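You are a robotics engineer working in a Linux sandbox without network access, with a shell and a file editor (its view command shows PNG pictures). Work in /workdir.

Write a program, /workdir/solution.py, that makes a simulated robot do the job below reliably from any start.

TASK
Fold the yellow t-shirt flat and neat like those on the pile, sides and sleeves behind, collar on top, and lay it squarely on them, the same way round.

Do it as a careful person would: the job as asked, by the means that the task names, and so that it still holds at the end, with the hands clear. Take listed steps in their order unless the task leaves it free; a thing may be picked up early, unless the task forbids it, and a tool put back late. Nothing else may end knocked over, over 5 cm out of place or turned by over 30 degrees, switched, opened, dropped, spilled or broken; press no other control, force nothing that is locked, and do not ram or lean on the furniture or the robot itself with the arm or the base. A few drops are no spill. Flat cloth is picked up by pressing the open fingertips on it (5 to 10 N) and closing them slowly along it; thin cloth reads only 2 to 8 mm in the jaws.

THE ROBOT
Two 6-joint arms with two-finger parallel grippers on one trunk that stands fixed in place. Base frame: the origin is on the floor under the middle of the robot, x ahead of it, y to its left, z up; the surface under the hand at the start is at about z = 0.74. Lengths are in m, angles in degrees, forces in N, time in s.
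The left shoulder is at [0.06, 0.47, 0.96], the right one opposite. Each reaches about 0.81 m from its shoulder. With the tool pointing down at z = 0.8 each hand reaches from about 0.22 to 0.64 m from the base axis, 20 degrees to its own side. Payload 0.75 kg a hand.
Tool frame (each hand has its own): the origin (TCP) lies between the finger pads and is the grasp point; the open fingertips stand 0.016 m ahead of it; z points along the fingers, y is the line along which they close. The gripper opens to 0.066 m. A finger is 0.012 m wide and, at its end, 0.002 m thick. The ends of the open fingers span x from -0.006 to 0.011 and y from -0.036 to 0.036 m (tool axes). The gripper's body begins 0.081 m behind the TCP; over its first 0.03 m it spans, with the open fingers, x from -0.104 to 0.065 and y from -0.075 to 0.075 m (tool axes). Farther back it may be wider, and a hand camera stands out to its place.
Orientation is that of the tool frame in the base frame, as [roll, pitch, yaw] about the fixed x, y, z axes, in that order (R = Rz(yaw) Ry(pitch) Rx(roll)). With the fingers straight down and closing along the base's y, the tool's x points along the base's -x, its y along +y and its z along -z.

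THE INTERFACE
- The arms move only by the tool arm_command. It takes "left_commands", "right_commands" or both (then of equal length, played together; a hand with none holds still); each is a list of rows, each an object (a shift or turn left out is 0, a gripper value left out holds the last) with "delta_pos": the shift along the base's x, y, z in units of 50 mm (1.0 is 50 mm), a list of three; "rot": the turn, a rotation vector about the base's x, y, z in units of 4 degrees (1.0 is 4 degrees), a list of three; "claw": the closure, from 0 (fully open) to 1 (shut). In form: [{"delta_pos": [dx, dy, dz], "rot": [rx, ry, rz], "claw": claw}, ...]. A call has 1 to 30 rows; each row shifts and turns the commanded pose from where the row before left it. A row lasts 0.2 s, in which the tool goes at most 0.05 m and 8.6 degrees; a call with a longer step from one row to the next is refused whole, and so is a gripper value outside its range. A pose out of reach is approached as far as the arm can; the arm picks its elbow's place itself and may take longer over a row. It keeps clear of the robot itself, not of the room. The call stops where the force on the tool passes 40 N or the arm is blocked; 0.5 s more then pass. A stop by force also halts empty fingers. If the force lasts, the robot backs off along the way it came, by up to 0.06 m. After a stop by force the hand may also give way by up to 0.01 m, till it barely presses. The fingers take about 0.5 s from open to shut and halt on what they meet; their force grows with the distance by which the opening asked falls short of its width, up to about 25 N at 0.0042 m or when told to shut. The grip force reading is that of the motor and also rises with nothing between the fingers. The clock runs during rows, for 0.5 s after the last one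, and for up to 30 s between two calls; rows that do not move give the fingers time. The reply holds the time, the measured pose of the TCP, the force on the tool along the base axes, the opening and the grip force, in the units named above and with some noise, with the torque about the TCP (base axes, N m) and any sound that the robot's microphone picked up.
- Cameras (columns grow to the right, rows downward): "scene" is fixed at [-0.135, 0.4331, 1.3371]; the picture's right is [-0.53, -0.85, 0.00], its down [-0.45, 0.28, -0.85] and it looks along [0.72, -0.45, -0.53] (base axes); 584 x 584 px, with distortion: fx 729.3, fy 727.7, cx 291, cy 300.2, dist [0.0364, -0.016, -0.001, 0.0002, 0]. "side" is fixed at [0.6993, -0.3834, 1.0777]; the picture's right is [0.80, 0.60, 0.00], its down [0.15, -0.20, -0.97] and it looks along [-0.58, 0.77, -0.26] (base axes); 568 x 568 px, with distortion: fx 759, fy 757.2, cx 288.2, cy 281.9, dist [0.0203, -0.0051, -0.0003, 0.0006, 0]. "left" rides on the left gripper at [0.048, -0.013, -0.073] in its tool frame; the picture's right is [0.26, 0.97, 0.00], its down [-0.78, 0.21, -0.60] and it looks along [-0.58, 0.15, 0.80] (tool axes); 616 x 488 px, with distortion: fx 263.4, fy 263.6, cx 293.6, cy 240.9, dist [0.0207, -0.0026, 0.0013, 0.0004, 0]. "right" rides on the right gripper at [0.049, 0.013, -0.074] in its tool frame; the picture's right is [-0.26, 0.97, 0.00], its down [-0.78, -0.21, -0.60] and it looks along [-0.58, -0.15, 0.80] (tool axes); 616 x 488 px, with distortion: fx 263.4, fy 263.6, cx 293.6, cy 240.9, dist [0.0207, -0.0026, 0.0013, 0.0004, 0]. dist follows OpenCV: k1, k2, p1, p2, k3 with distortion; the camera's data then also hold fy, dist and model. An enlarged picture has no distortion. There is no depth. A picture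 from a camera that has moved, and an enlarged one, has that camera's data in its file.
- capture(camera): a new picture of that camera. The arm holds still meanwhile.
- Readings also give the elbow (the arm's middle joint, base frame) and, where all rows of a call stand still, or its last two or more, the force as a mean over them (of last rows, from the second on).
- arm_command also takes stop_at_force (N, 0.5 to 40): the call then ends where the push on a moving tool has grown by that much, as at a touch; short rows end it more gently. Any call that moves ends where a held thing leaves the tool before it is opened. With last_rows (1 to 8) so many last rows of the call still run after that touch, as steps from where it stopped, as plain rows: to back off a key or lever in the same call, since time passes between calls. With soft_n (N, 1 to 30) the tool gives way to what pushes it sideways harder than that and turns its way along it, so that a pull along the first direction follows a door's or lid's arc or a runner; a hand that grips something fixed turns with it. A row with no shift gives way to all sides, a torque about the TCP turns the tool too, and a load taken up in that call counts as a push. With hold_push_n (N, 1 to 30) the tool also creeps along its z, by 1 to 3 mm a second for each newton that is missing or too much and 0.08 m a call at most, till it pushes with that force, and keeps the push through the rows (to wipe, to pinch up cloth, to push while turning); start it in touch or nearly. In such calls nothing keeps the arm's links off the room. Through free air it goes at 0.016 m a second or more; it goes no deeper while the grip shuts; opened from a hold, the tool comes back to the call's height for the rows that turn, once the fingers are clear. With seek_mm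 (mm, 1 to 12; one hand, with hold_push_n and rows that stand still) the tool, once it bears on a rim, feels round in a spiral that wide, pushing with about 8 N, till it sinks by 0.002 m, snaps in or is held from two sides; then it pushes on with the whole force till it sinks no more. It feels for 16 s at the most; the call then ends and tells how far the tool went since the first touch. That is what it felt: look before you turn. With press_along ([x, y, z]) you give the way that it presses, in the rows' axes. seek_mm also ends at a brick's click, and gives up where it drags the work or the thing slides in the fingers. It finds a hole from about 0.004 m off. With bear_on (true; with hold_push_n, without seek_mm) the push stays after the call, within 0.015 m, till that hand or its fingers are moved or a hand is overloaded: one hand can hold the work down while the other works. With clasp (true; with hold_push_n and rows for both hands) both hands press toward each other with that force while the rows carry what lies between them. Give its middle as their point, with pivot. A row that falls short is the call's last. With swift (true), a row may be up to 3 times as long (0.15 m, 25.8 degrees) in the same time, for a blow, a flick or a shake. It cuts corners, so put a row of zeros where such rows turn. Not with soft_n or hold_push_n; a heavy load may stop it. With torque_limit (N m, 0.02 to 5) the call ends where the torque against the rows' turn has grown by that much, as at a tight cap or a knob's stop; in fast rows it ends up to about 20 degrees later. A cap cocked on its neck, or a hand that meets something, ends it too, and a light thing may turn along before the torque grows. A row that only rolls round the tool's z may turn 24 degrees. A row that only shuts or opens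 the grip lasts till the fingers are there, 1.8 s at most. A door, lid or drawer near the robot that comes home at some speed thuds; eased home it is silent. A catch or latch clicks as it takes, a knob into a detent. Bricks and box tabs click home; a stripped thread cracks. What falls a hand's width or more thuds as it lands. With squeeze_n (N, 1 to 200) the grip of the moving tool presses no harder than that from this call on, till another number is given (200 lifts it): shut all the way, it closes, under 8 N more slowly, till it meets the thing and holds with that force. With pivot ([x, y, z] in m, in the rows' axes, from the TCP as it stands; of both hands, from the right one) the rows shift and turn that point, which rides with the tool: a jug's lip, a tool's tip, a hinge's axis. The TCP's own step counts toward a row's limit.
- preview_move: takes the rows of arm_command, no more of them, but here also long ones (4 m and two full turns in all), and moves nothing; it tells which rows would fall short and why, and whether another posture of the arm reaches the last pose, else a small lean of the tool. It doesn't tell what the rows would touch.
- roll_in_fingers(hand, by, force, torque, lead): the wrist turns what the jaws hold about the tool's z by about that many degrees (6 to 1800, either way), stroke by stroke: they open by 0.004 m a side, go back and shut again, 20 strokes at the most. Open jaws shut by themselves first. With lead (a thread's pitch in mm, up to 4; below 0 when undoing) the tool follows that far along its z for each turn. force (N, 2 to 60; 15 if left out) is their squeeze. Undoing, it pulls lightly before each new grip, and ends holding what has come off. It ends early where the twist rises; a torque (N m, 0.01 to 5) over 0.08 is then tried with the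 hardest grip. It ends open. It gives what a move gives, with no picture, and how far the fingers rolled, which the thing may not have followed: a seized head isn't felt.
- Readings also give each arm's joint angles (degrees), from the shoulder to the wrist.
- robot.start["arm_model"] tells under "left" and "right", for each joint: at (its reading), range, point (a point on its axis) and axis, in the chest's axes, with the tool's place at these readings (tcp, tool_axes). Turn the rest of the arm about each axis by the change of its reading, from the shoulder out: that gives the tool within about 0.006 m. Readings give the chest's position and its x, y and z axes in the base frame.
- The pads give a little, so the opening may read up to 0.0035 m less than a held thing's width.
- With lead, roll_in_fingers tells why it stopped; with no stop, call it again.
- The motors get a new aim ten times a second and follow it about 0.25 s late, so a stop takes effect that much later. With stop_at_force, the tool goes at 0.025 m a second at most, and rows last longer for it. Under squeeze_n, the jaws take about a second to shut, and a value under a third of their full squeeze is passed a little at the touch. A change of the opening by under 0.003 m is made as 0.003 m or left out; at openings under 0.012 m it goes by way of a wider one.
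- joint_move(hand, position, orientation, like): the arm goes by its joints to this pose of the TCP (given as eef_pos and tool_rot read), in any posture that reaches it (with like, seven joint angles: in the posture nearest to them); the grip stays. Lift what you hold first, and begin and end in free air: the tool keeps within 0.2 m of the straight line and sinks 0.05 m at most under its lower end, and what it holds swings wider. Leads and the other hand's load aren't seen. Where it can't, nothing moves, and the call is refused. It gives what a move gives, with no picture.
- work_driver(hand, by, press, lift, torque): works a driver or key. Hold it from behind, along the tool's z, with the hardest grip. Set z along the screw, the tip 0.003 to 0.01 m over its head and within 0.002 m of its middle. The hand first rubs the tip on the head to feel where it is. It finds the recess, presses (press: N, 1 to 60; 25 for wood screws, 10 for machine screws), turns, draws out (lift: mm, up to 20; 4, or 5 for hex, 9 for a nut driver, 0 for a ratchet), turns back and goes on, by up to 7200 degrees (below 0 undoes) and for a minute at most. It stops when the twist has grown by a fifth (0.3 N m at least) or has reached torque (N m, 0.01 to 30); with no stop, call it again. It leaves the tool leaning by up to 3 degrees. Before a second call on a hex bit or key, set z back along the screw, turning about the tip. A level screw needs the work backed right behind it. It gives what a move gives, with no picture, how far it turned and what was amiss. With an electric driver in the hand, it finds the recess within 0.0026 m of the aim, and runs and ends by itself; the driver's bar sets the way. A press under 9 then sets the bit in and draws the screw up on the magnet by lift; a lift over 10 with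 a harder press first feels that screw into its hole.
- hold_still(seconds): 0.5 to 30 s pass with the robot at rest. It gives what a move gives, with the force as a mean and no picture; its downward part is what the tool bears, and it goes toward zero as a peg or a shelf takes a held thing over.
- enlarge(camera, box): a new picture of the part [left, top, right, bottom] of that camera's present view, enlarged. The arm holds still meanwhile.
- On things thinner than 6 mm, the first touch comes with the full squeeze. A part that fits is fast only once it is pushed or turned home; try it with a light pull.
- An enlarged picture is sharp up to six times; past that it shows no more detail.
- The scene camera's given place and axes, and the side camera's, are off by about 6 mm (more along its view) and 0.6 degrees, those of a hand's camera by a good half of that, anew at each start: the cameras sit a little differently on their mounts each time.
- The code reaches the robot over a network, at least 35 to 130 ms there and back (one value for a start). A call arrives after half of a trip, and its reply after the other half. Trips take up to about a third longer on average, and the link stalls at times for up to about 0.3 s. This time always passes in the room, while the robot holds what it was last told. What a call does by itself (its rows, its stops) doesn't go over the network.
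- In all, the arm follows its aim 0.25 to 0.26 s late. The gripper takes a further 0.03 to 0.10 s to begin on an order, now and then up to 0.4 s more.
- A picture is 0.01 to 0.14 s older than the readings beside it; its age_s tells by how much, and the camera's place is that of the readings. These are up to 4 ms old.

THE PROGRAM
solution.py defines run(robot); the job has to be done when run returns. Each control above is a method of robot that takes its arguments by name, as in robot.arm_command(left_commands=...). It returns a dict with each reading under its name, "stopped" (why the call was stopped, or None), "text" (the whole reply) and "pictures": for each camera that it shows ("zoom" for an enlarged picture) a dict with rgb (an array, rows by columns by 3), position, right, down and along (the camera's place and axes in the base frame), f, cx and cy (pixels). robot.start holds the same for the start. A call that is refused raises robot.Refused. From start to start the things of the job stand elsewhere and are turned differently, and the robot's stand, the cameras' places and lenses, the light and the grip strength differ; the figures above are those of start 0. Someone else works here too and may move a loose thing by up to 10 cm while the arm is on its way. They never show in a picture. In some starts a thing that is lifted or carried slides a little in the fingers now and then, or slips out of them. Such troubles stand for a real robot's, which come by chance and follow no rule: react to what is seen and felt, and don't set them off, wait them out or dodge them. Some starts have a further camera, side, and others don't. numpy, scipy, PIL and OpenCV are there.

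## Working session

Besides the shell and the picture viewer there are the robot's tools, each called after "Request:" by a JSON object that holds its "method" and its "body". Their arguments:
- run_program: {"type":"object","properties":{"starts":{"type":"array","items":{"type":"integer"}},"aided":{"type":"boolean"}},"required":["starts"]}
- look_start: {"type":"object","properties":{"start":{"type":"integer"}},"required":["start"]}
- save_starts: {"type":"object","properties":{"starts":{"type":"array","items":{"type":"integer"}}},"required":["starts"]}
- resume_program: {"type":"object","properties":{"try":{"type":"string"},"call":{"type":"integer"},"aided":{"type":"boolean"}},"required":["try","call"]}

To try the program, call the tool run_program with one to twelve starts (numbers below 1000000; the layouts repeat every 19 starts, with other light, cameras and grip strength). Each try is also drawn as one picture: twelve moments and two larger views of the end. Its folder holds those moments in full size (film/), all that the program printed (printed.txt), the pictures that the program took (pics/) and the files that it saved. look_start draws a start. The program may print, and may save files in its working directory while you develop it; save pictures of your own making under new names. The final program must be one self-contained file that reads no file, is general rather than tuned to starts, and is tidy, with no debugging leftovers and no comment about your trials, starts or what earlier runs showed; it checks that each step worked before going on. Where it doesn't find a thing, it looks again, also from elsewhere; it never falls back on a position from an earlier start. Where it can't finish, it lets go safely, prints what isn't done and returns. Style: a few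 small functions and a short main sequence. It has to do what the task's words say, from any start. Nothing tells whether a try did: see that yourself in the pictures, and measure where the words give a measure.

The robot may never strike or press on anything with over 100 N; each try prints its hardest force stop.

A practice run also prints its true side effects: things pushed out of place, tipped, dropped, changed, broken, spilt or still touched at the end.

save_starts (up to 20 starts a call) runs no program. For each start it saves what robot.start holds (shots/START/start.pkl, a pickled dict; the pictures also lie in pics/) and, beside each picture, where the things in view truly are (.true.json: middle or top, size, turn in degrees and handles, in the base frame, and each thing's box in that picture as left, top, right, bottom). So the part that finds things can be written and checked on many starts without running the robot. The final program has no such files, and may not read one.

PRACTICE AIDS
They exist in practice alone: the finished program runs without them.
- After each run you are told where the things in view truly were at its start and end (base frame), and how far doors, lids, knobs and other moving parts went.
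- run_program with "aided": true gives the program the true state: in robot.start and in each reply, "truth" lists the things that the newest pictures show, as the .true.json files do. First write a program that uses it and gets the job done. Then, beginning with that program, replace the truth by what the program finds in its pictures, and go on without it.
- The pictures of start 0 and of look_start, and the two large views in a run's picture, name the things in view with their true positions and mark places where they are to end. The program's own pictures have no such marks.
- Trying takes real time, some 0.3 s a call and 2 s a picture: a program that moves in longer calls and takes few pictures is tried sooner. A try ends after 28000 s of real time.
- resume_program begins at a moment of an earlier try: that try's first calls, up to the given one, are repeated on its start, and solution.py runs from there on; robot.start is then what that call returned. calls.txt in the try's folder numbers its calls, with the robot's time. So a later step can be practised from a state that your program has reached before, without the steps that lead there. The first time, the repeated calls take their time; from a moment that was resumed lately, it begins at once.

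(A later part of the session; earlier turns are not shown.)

View /workdir/pics/all_side.png

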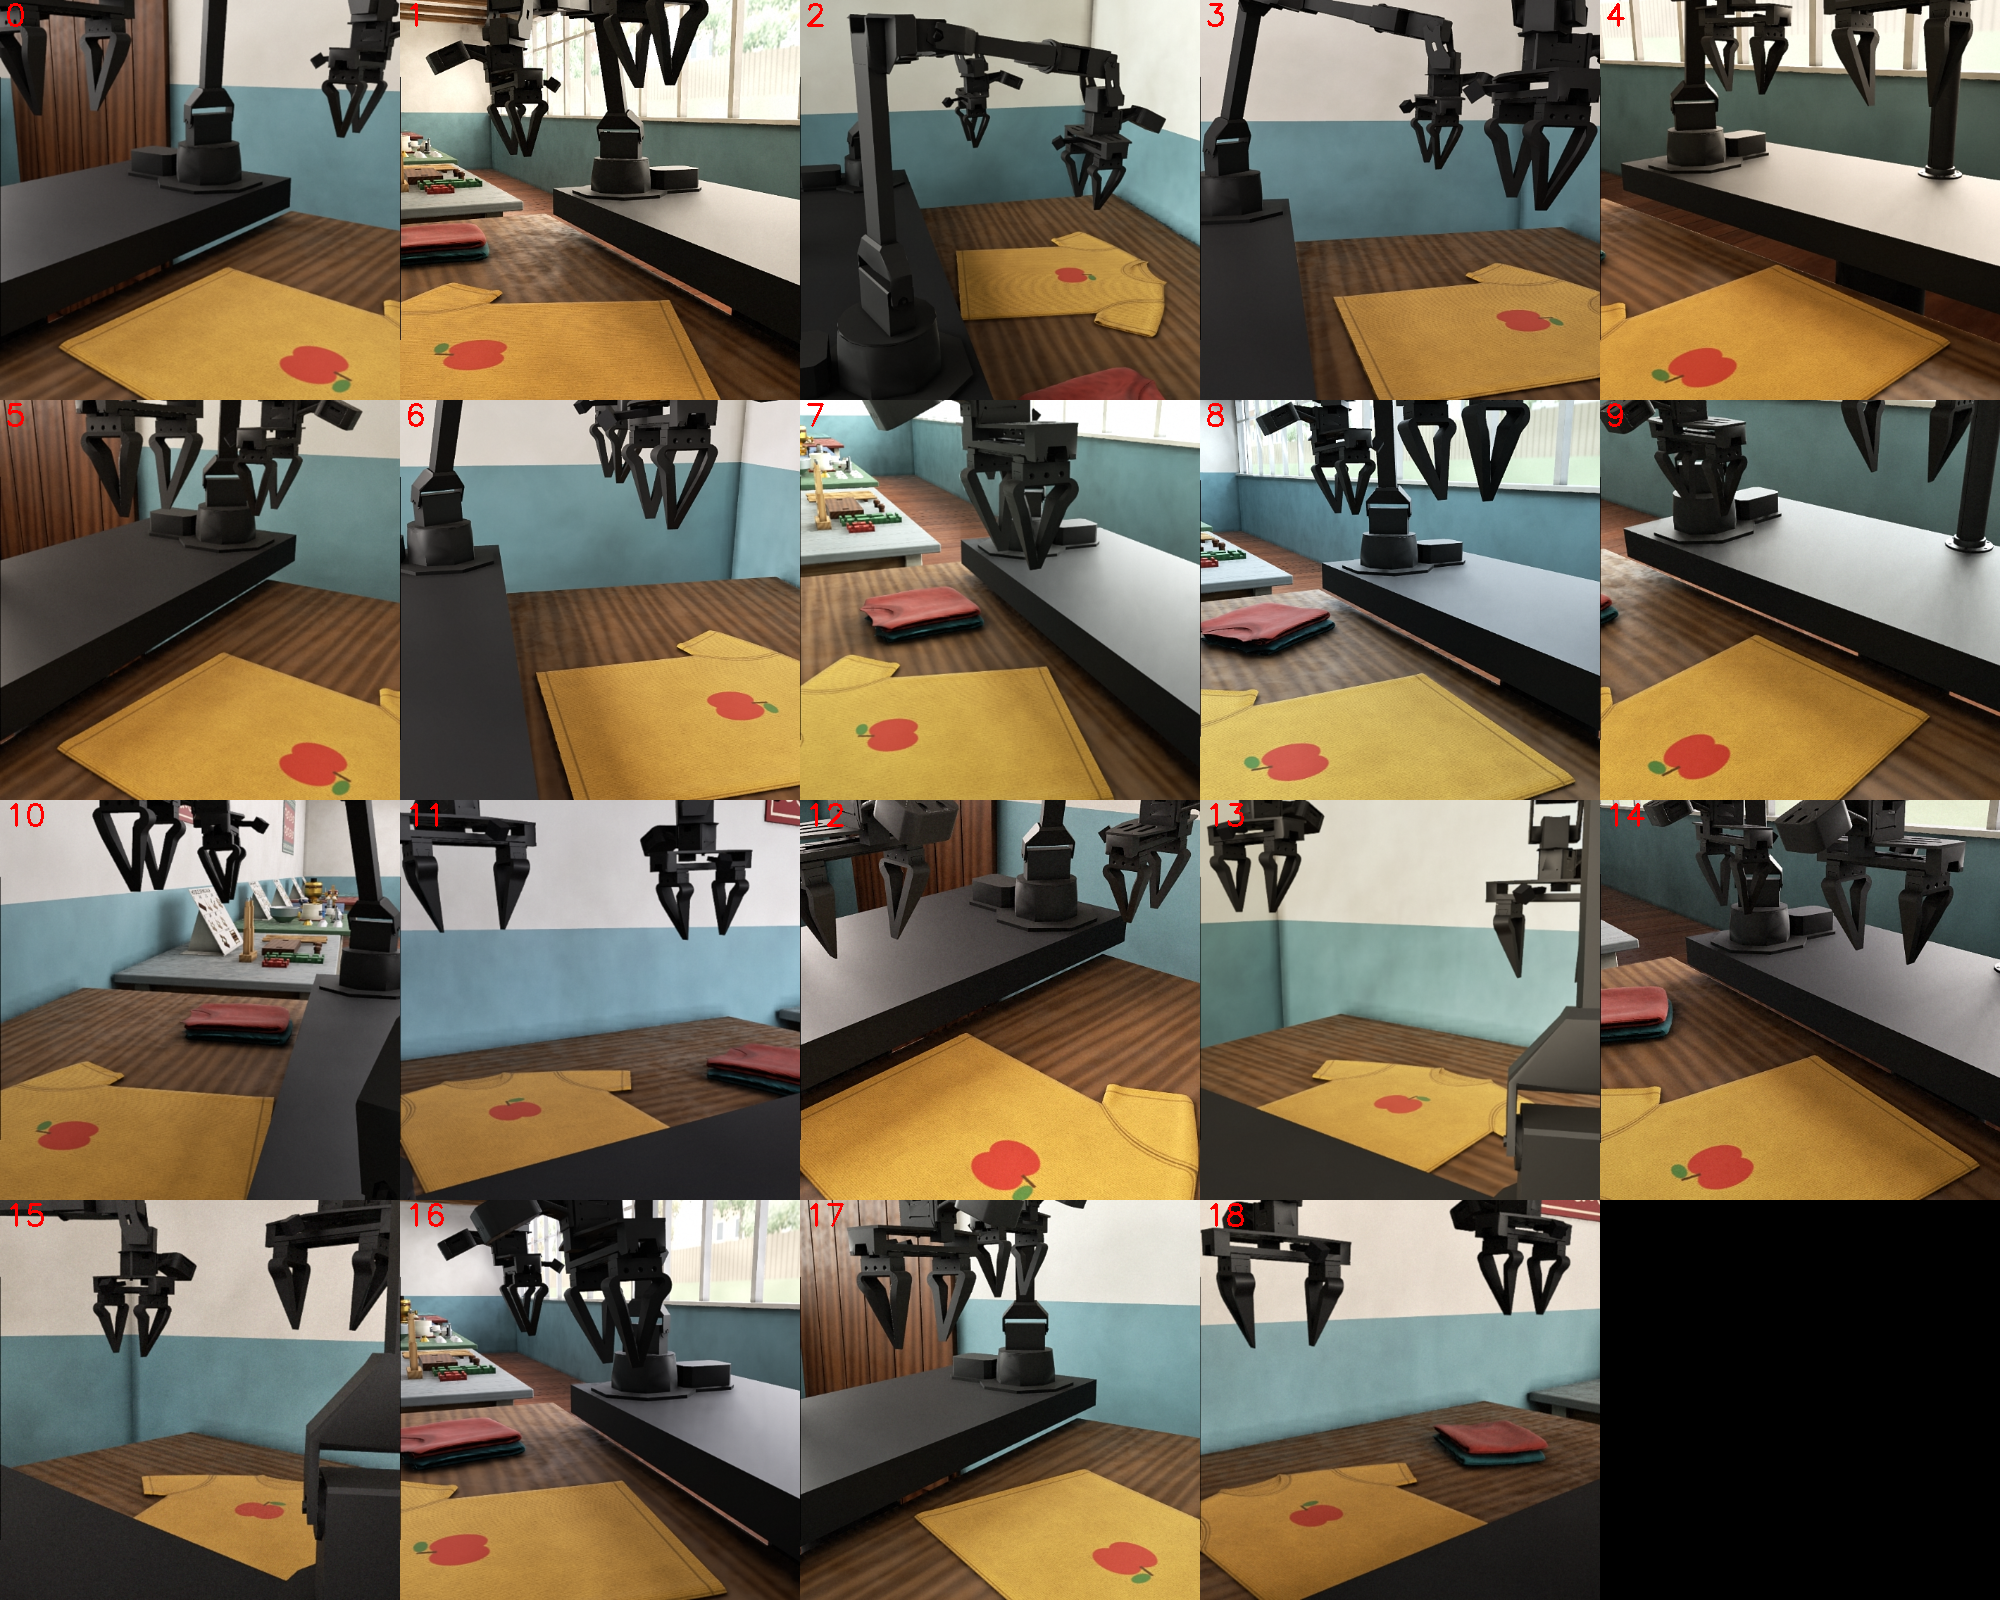

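View /workdir/pics/all_right.png

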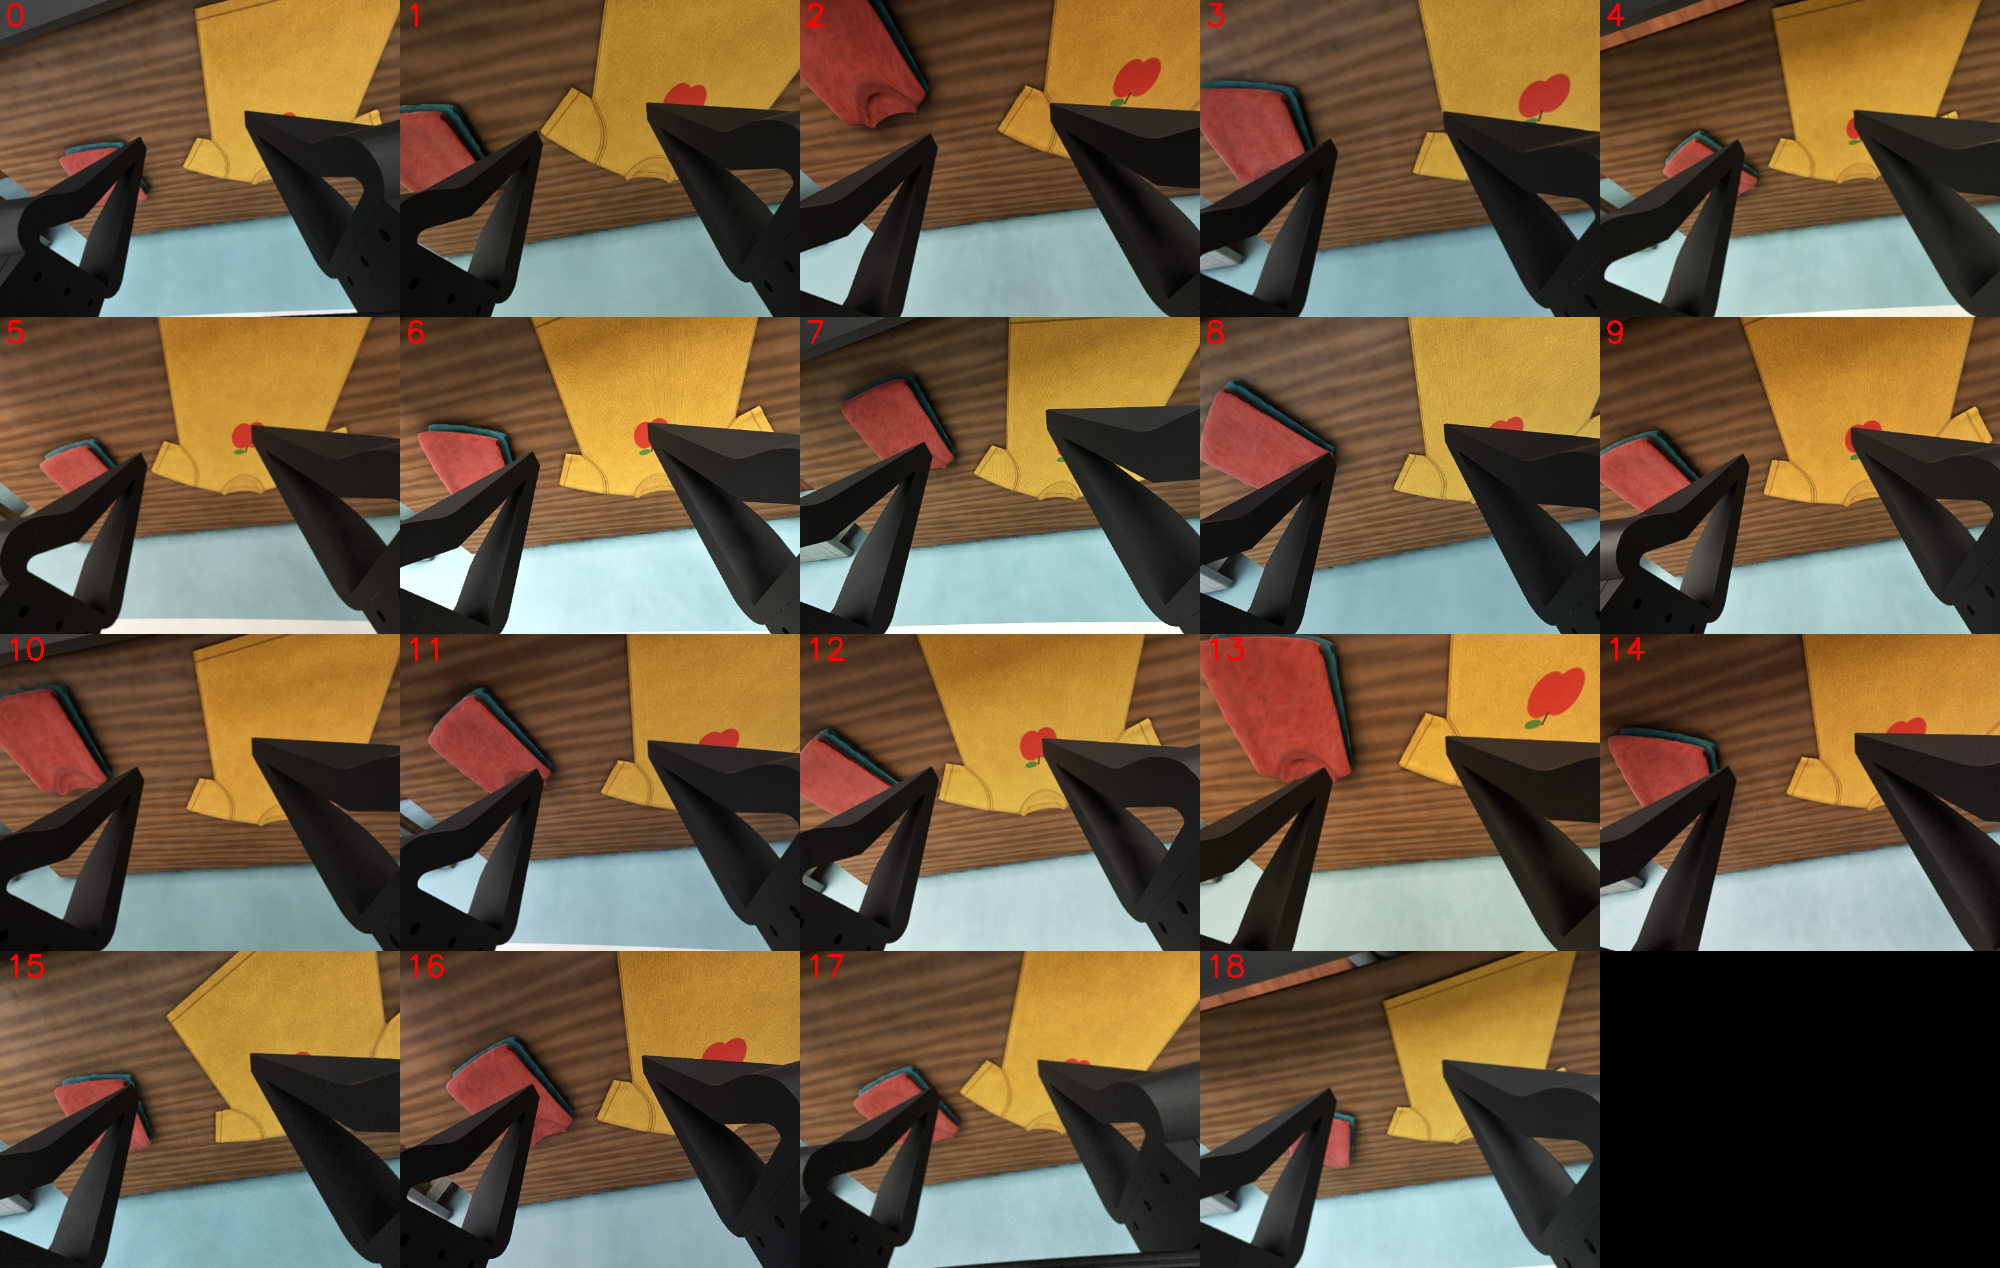

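```bash
mkdir -p /workdir/dev && cd /workdir/dev && cat > lib0.py <<'E'
import numpy as np, cv2, time, pickle
from scipy.spatial.transform import Rotation as Rot, Slerp
np.set_printoptions(precision=4, suppress=True, linewidth=160)
HANDS=('left','right')
SH={'left':np.array([0.06,0.47,0.96]),'right':np.array([0.06,-0.47,0.96])}
DOWN=Rot.from_matrix([[-1,0,0],[0,1,0],[0,0,-1]])
def ori(yaw=0,tilt=0,toward=0):
    """fingers down, closing along y turned by yaw; then tip leaning by tilt toward heading"""
    t=np.radians(toward)
    return Rot.from_rotvec(np.radians(tilt)*np.array([np.sin(t),-np.cos(t),0]))*Rot.from_euler('z',yaw,degrees=True)*DOWN
class Bot:
    def __init__(s,robot):
        s.robot=robot; s.r=robot.start; s.log=[]
        s.cmd={h:(s.pos(h),s.rot(h)) for h in HANDS}
    def pos(s,h): return np.array(s.r[h+'_eef_pos'])
    def rot(s,h): return Rot.from_euler('xyz',s.r[h+'_tool_rot'],degrees=True)
    def force(s,h): return np.array(s.r[h+'_wrist_force'])
    def show(s,tag,hs=HANDS):
        for h in hs:
            print('%s t=%.1f %s'%(tag,s.r['t'],h[0]),'pos',s.pos(h),'err',(s.pos(h)-s.cmd[h][0]).round(4),'rerr',np.degrees((s.rot(h)*s.cmd[h][1].inv()).as_rotvec()).round(1),'F',s.force(h),'w',s.r[h+'_grip_width'],s.r[h+'_finger_force'],s.r['stopped'] or '')
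    def send(s,**k):
        s.r=s.robot.arm_command(**k); return s.r
    def path(s,paths,claw=None,**k):
        n=len(next(iter(paths.values())))
        rows={h:[] for h in paths}
        for h,P in paths.items():
            p,R=s.cmd[h]
            for q,Q in P:
                row={'delta_pos':((q-p)/0.05).tolist(),'rot':(np.degrees((Q*R.inv()).as_rotvec())/4).tolist()}
                if claw is not None: row['claw']=claw
                rows[h].append(row); p,R=np.array(q),Q
            s.cmd[h]=(p,R)
        for i in range(0,n,30):
            s.send(**{h+'_commands':rows[h][i:i+30] for h in rows},**k)
            if s.r['stopped']: print('STOP',s.r['stopped']); break
    def move(s,step=0.04,claw=None,opt={},**goal):
        n=1;G={}
        for h,g in goal.items():
            q,Q=g if isinstance(g,tuple) else (g,s.cmd[h][1])
            G[h]=(np.array(q,float),Q)
            n=max(n,int(np.ceil(np.linalg.norm(G[h][0]-s.cmd[h][0])/step)),int(np.ceil(np.degrees((Q*s.cmd[h][1].inv()).magnitude())/8)))
        P={}
        for h,(q,Q) in G.items():
            p,R=s.cmd[h]; w=(Q*R.inv()).as_rotvec()
            P[h]=[(p+(q-p)*i/n,Rot.from_rotvec(w*i/n)*R) for i in range(1,n+1)]
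        s.path(P,claw,**opt)
    def snap(s,*cams):
        return [s.robot.capture(camera=c)['pictures'][c] for c in cams]
E
cat > e1.py <<'E'
def run(robot):
    t0=time.time()
    b=Bot(robot); b.show('start')
    b.move(left=([0.33,0.19,0.80],ori(0)),right=([0.33,-0.25,0.95],ori(0))); b.show('above'); print(b.r['text']); print(list(b.r['pictures']))
    b.send(left_commands=[{}]*3); b.show('zero',['left'])
    b.send(left_commands=[{}]*3); b.show('zero',['left'])
    b.move(left=[0.33,0.19,0.775]); b.show('near',['left'])
    b.send(left_commands=[{}]*8,hold_push_n=6); b.show('push',['left']); print(b.r['text'])
    b.snap('left','side')
    b.send(left_commands=[{'claw':c} for c in np.linspace(0.1,1,10)],hold_push_n=6); b.show('pinch',['left']); print(b.r['text'])
    b.snap('left','side')
    b.send(left_commands=[{'delta_pos':[0,0,0.4]}]*4); b.show('lift',['left'])
    b.snap('left','side','scene')
    b.send(left_commands=[{'delta_pos':[0,0,0.4]}]*6); b.show('lift',['left'])
    b.snap('side','scene','right')
    b.send(left_commands=[{'delta_pos':[0,0,0.4]}]*6); b.show('lift',['left'])
    b.snap('side','scene','right')
    print(b.r.get('truth'))
    print('wall',time.time()-t0)
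E
cat lib0.py e1.py > ../solution.py
```

```text
(no output)
```

Request:
{"method": "run_program", "body": {"starts": [9], "aided": true}}

```text
start 9: the program ran to its end; ended at 16 s after 22 calls; force stops 0; side effects: none; picture: runs/003_start9/film.png
truly, at the start (base frame, m): yellow t-shirt middle [0.438, -0.007, 0.742], its own corners (two of the hem, then the upper outer ends) [[0.207, 0.16, 0.742], [0.206, -0.173, 0.742], [0.552, -0.26, 0.743], [0.553, 0.245, 0.743]], the middle of its top edge [0.641, -0.008, 0.742], 100% lying open; folded red t-shirt middle [0.435, -0.484, 0.771], turned -84.0 degrees; folded teal t-shirt middle [0.436, -0.477, 0.75], turned -86.0 degrees
truly, at the end (base frame, m): yellow t-shirt middle [0.438, -0.007, 0.742], its own corners (two of the hem, then the upper outer ends) [[0.207, 0.16, 0.742], [0.206, -0.173, 0.742], [0.552, -0.26, 0.742], [0.553, 0.245, 0.743]], the middle of its top edge [0.641, -0.008, 0.742], 100% lying open; folded red t-shirt middle [0.435, -0.484, 0.771], turned -84.0 degrees; folded teal t-shirt middle [0.436, -0.477, 0.75], turned -86.0 degrees
pos: [0.3294, -0.2499, 0.9488]
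right_tool_rot: [-179.9, -0.6, -179.9]
right_wrist_force: [2.9, 2.9, 0.4]
right_mean force: [3.62, 2.98, -0.33]
right_torque: [-0.06, 0.05, 0.03]
right_grip_width: 0.0659
right_finger_force: 0.1
right_joint angles: [39.1, 2.1, 0.0, 109.2, 0.3, 69.3, 38.9]
right_elbow: [0.115, -0.4261, 1.2579]
left joints allow a turn about the tool's z of: [220.0, -130.0]
chest position: [0.0, 0.0002, 0.96]
chest axes: [[1.0, 0.0, 0.0], [0.0, 1.0, 0.0], [0.0, 0.0, 1.0]]
pinch t=10.5 l pos [0.329  0.2017 0.7541] err [-0.001   0.0117 -0.0209] rerr [0.5 0.5 0.9] F [-2.2  6.9  6.2] w 0.0 21.6 
t: 10.5
left_eef_pos: [0.329, 0.2017, 0.7541]
left_tool_rot: [179.5, -0.5, -179.1]
left_wrist_force: [-2.2, 6.9, 6.2]
left_mean force: [-1.74, 3.25, 6.89]
left_torque: [0.02, -0.11, 0.01]
left_grip_width: 0.0
left_finger_force: 21.6
left_joint angles: [44.9, 29.5, 0.0, 113.0, 0.0, 38.3, 45.8]
left_elbow: [0.201, 0.3292, 1.1919]
right_eef_pos: [0.3294, -0.2499, 0.949]
right_tool_rot: [-179.9, -0.5, -179.9]
right_wrist_force: [2.7, 2.0, -0.4]
right_mean force: [3.01, 2.71, -0.47]
right_torque: [-0.02, 0.05, 0.01]
right_grip_width: 0.0659
right_finger_force: 0.0
right_joint angles: [39.1, 2.0, 0.0, 109.3, 0.3, 69.2, 38.9]
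right_elbow: [0.114, -0.4259, 1.258]
left joints allow a turn about the tool's z of: [220.0, -130.0]
chest position: [-0.0001, 0.0003, 0.96]
chest axes: [[1.0, 0.0, 0.0001], [0.0, 1.0, -0.0001], [-0.0001, 0.0001, 1.0]]
lift t=12.1 l pos [0.3234 0.1966 0.8262] err [-0.0066  0.0066  0.0512] rerr [ 0.6  0.8 -0.1] F [ 0.1 -0.3 -3.4] w 0.0 20.9 
lift t=14.1 l pos [0.3272 0.193  0.9467] err [-0.0028  0.003   0.1717] rerr [ 0.6  0.9 -0.2] F [ 0.3 -0.7 -3.6] w 0.0 21.0 
lift t=16.2 l pos [0.3292 0.1899 1.0653] err [-0.0008 -0.0001  0.2903] rerr [ 0.5  0.9 -0.4] F [ 0.1 -0.6 -1.9] w 0.0 21.2 
[{'name': 'yellow t-shirt', 'centre': [0.438, -0.007, 0.742], 'corners': [[0.206, -0.173, 0.742], [0.552, -0.26, 0.742], [0.553, 0.245, 0.743], [0.207, 0.16, 0.742]], 'top_z': 0.748, 'own_corners': [[0.207, 0.16, 0.742], [0.206, -0.173, 0.742], [0.552, -0.26, 0.742], [0.553, 0.245, 0.743]], 'lies_open': 1.0, 'neck': [0.641, -0.008, 0.742]}, {'name': 'folded red t-shirt', 'centre': [0.435, -0.484, 0.771], 'size': [0.189, 0.229, 0.021], 'yaw': -84.0, 'tilt': 0, 'foot_top_z': [0.761, 0.782]}, {'name': 'folded teal t-shirt', 'centre': [0.436, -0.477, 0.75], 'size': [0.189, 0.229, 0.021], 'yaw': -86.0, 'tilt': 0, 'foot_top_z': [0.738, 0.762]}]
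wall 32.232821464538574
```

```bash
cd /workdir/runs/003_start9; ls . film pics; grep -E "t=|wall|stop|push|held" printed.txt | cut -c1-200; cat calls.txt | cut -c1-160; sed -n 3,8p printed.txt
```

```text
.:
calls.txt
film
film.png
pics
printed.txt
solution.py

film:
00_0s.png
01_5s.png
02_5s.png
03_10s.png
04_10s.png
05_12s.png
06_12s.png
07_14s.png
08_14s.png
09_16s.png
10_16s.png
11_16s.png

pics:
000_left.json
000_left.png
000_right.json
000_right.png
000_scene.json
000_scene.png
000_side.json
000_side.png
007_left.json
007_left.png
008_side.json
008_side.png
011_left.json
011_left.png
012_side.json
012_side.png
014_left.json
014_left.png
015_side.json
015_side.png
016_scene.json
016_scene.png
018_side.json
018_side.png
019_scene.json
019_scene.png
020_right.json
020_right.png
022_side.json
022_side.png
023_scene.json
023_scene.png
024_right.json
024_right.png
start t=0.0 l pos [0.2628 0.1214 1.0726] err [0. 0. 0.] rerr [0. 0. 0.] F [ 0.7 -0.4  0.3] w 0.0659 0.0 
start t=0.0 r pos [ 0.3285 -0.129   1.0051] err [0. 0. 0.] rerr [0. 0. 0.] F [ 0.   0.  -0.5] w 0.0659 0.0 
above t=2.2 l pos [0.3289 0.1914 0.8049] err [-0.0011  0.0014  0.0049] rerr [-0.6 -0.4 -0. ] F [ 0.5 -0.4  2.8] w 0.0659 0.0 
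above t=2.2 r pos [ 0.3299 -0.2496  0.9488] err [-0.0001  0.0004 -0.0012] rerr [-0.2  0.6  0.1] F [ 3.2  3.2 -0.3] w 0.0659 0.0 
zero t=3.4 l pos [0.3285 0.1916 0.8043] err [-0.0015  0.0016  0.0043] rerr [-0.6 -0.4 -0. ] F [0.2 0.3 2.6] w 0.0659 0.0 
zero t=4.6 l pos [0.3283 0.1917 0.8041] err [-0.0017  0.0017  0.0041] rerr [-0.6 -0.4 -0. ] F [-0.7  0.2  1.4] w 0.0659 0.0 
near t=5.4 l pos [0.3284 0.192  0.7794] err [-0.0016  0.002   0.0044] rerr [-0.6 -0.4 -0.1] F [ 0.9 -0.9  2. ] w 0.0659 0.1 
push t=7.6 l pos [0.3285 0.1921 0.7589] err [-0.0015  0.0021 -0.0161] rerr [-0.6 -0.4 -0.1] F [0.3 0.4 2.7] w 0.0659 0.1 
pinch t=10.5 l pos [0.329  0.2017 0.7541] err [-0.001   0.0117 -0.0209] rerr [0.5 0.5 0.9] F [-2.2  6.9  6.2] w 0.0 21.6 
lift t=12.1 l pos [0.3234 0.1966 0.8262] err [-0.0066  0.0066  0.0512] rerr [ 0.6  0.8 -0.1] F [ 0.1 -0.3 -3.4] w 0.0 20.9 
lift t=14.1 l pos [0.3272 0.193  0.9467] err [-0.0028  0.003   0.1717] rerr [ 0.6  0.9 -0.2] F [ 0.3 -0.7 -3.6] w 0.0 21.0 
lift t=16.2 l pos [0.3292 0.1899 1.0653] err [-0.0008 -0.0001  0.2903] rerr [ 0.5  0.9 -0.4] F [ 0.1 -0.6 -1.9] w 0.0 21.2 
wall 32.232821464538574
1 2.2 s arm_command
2 3.4 s arm_command
3 4.6 s arm_command
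4 5.4 s arm_command
5 7.6 s arm_command
6 7.6 s capture
7 7.7 s capture
8 10.5 s arm_command
9 10.6 s capture
10 10.6 s capture
11 12.1 s arm_command
12 12.1 s capture
13 12.2 s capture
14 12.3 s capture
15 14.1 s arm_command
16 14.2 s capture
17 14.3 s capture
18 14.4 s capture
19 16.2 s arm_command
20 16.3 s capture
21 16.4 s capture
22 16.4 s capture
above t=2.2 l pos [0.3289 0.1914 0.8049] err [-0.0011  0.0014  0.0049] rerr [-0.6 -0.4 -0. ] F [ 0.5 -0.4  2.8] w 0.0659 0.0 
above t=2.2 r pos [ 0.3299 -0.2496  0.9488] err [-0.0001  0.0004 -0.0012] rerr [-0.2  0.6  0.1] F [ 3.2  3.2 -0.3] w 0.0659 0.0 
t: 2.2
left_eef_pos: [0.3289, 0.1914, 0.8049]
left_tool_rot: [-179.4, 0.4, 180.0]
left_wrist_force: [0.5, -0.4, 2.8]
```

View /workdir/runs/003_start9/film.png

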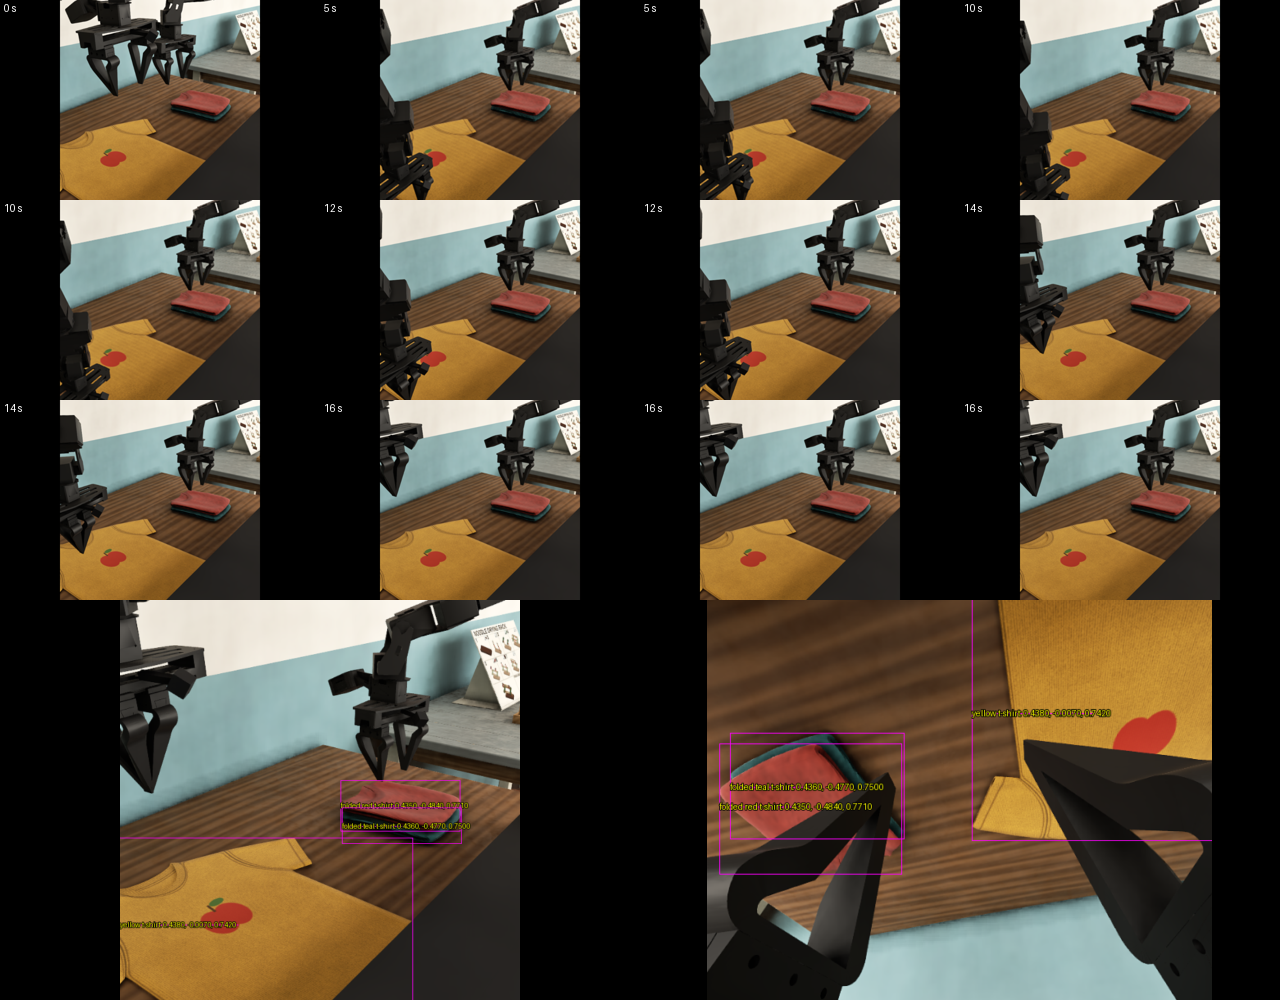

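```bash
cd /workdir/dev && cat > mont.py <<'E'
import sys,glob,cv2,numpy as np,os
# usage: mont.py run [cols] [size] [filter,...] [from] [to]
run=sorted(glob.glob('/workdir/runs/*'+sys.argv[1]+'*'))[-1] if sys.argv[1]!='last' else sorted(glob.glob('/workdir/runs/*'),key=lambda p:int(os.path.basename(p).split('_')[0]))[-1]
cols=int(sys.argv[2]) if len(sys.argv)>2 else 4
size=int(sys.argv[3]) if len(sys.argv)>3 else 400
flt=sys.argv[4].split(',') if len(sys.argv)>4 else ['']
a=int(sys.argv[5]) if len(sys.argv)>5 else 1
z=int(sys.argv[6]) if len(sys.argv)>6 else 99999
if flt[0].startswith('@'): fs=sorted(glob.glob(run+'/'+flt[0][1:]+'*.*g'))[a-1:z]
else: fs=[f for f in sorted(glob.glob(run+'/pics/*.png')) if any(k in os.path.basename(f) for k in flt) and a<=int(os.path.basename(f).split('_')[0])<=z]
ims=[]
for f in fs:
    im=cv2.imread(f); s=size/max(im.shape[:2]); im=cv2.resize(im,None,fx=s,fy=s,interpolation=cv2.INTER_AREA)
    cv2.putText(im,os.path.basename(f)[:-4],(3,14),0,0.5,(0,255,0),1); ims.append(im)
H=max(i.shape[0] for i in ims); W=max(i.shape[1] for i in ims)
ims=[np.pad(i,((0,H-i.shape[0]),(0,W-i.shape[1]),(0,0))) for i in ims]
while len(ims)%cols: ims.append(ims[0]*0)
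M=np.vstack([np.hstack(ims[i:i+cols]) for i in range(0,len(ims),cols)])
cv2.imwrite('/workdir/pics/m.png',M); print(run,len(fs),M.shape)
E
cat >> lib0.py <<'E'
def shirt_truth(r):
    s=[t for t in r['truth'] if 'yellow' in t['name']][0]
    oc=np.array(s['own_corners']); hem=(oc[0]+oc[1])/2; d=np.array(s['neck'])-hem; d[2]=0; d/=np.linalg.norm(d)
    n=np.array([-d[1],d[0],0])
    return (lambda u,v,z=0.0: np.r_[(hem+u*d+v*n)[:2],0.74+z]), np.degrees(np.arctan2(d[1],d[0]))
def tr(r):
    for t in r.get('truth',[]):
        if 'yellow' in t['name']: print('  TRUTH',t['own_corners'],t['neck'],t['top_z'],t['lies_open'])
E
cat > e1.py <<'E'
def run(robot):
    t0=time.time()
    b=Bot(robot); P,yaw=shirt_truth(robot.start)
    b.move(left=(P(0.2,0.095,0.06),ori(yaw)),right=([0.28,-0.13,0.90],ori(60,20,60))); b.show('above')
    b.move(left=P(0.2,0.095,0.025)); b.show('near',['left'])
    b.send(left_commands=[{}]*10,hold_push_n=6); b.show('push',['left']); print(b.r['text'].split('right_eef')[0][-400:])
    b.snap('left','right')
    b.send(left_commands=[{'claw':c} for c in np.linspace(0.1,1,10)],hold_push_n=6); b.show('pinch',['left'])
    b.snap('left','right','side')
    b.send(left_commands=[{'delta_pos':[0,0,0.4]}]*3); b.show('lift',['left'])
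    b.snap('left','right','side')
    b.send(left_commands=[{'delta_pos':[0,0,0.4]}]*6); b.show('lift',['left'])
    b.snap('side','scene','right'); tr(b.r)
    b.send(left_commands=[{'delta_pos':[0,0,0.4]}]*6); b.show('lift',['left'])
    b.snap('side','scene','right'); tr(b.r)
    b.send(left_commands=[{'delta_pos':[0,0.2,-0.4]}]*14); b.show('down',['left'])
    b.send(left_commands=[{'claw':0}]*3+[{'delta_pos':[0,0,0.8]}]*4)
    b.snap('side','scene'); tr(b.r)
    print('wall',time.time()-t0)
E
cat lib0.py e1.py > ../solution.py
```

```text
(no output)
```

Request:
{"method": "run_program", "body": {"starts": [7], "aided": true}}

```text
start 7: the program ran to its end; ended at 23 s after 25 calls; force stops 0; side effects: none; picture: runs/004_start7/film.png
truly, at the start (base frame, m): yellow t-shirt middle [0.467, 0.076, 0.742], its own corners (two of the hem, then the upper outer ends) [[0.277, 0.289, 0.742], [0.205, -0.036, 0.742], [0.524, -0.196, 0.743], [0.634, 0.297, 0.743]], the middle of its top edge [0.665, 0.031, 0.742], 100% lying open; folded red t-shirt middle [0.358, -0.32, 0.771], turned -85.0 degrees; folded teal t-shirt middle [0.358, -0.315, 0.75], turned -88.0 degrees
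truly, at the end (base frame, m): yellow t-shirt middle [0.448, 0.23, 0.759], its own corners (two of the hem, then the upper outer ends) [[0.401, 0.231, 0.742], [0.372, 0.135, 0.742], [0.463, 0.062, 0.741], [0.438, 0.301, 0.741]], the middle of its top edge [0.484, 0.197, 0.742], 31% lying open; folded red t-shirt middle [0.358, -0.32, 0.771], turned -85.0 degrees; folded teal t-shirt middle [0.358, -0.315, 0.75], turned -88.0 degrees
above t=2.2 l pos [0.4499 0.18   0.8   ] err [-0.0071  0.0048  0.    ] rerr [0.2 0.2 0.3] F [-4.4  3.3  2.4] w 0.0659 0.1 
above t=2.2 r pos [ 0.2792 -0.1326  0.8979] err [-0.0008 -0.0026 -0.0021] rerr [-0.4  1.2  0.3] F [ 2.7  4.4 -1.1] w 0.0659 0.1 
near t=3.0 l pos [0.4535 0.1776 0.7675] err [-0.0035  0.0024  0.0025] rerr [-0.2 -0.5  0.2] F [-0.1 -0.2  0.9] w 0.0659 0.0 
push t=5.6 l pos [0.4549 0.1766 0.7578] err [-0.0021  0.0014 -0.0072] rerr [-0.4 -0.8  0.1] F [-1.5  0.8  8.9] w 0.0659 0.0 
t: 5.6
left_eef_pos: [0.4549, 0.1766, 0.7578]
left_tool_rot: [-179.8, 0.9, 167.4]
left_wrist_force: [-1.5, 0.8, 8.9]
left_mean force: [-1.45, 1.21, 7.69]
left_torque: [-0.11, -0.07, -0.01]
left_grip_width: 0.0659
left_finger_force: 0.0
left_joint angles: [36.7, 43.3, 0.0, 83.7, -0.1, 52.2, 24.1]
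left_elbow: [0.2598, 0.321, 1.138]

pinch t=10.7 l pos [0.4558 0.1762 0.7579] err [-0.0012  0.001  -0.0071] rerr [-0.5 -1.  -0. ] F [-0.3  0.1  7.6] w 0.0037 33.2 
lift t=12.2 l pos [0.448  0.1816 0.7983] err [-0.009   0.0064  0.0333] rerr [ 1.   1.1 -0. ] F [-0.2 -0.6 -4.1] w 0.0037 32.9 
lift t=14.4 l pos [0.4513 0.1788 0.9184] err [-0.0057  0.0036  0.1534] rerr [ 1.   1.2 -0. ] F [ 1.5 -1.  -3.3] w 0.0037 33.1 
  TRUTH [[0.414, 0.182, 0.754], [0.253, 0.096, 0.742], [0.498, -0.093, 0.742], [0.422, 0.25, 0.741]] [0.619, 0.142, 0.742] 0.926 0.55
lift t=16.5 l pos [0.4546 0.1772 1.0491] err [-0.0024  0.002   0.2841] rerr [ 0.2  0.2 -0. ] F [-6.7  4.  -4.1] w 0.0037 32.7 
  TRUTH [[0.421, 0.188, 0.88], [0.387, 0.132, 0.751], [0.464, 0.06, 0.741], [0.439, 0.254, 0.868]] [0.477, 0.184, 0.807] 1.056 0.18
down t=20.3 l pos [0.4551 0.3166 0.7775] err [-0.0019  0.1414  0.0125] rerr [-0.3 -0.5 -0.1] F [0.5 0.2 1.2] w 0.0037 33.6 
  TRUTH [[0.401, 0.231, 0.742], [0.372, 0.135, 0.742], [0.463, 0.062, 0.741], [0.438, 0.301, 0.741]] [0.484, 0.197, 0.742] 0.798 0.31
wall 178.79602479934692
```

```bash
cd /workdir; python3 dev/mont.py last 4 450
```

```text
/workdir/runs/004_start7 16 (1800, 1800, 3)
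```

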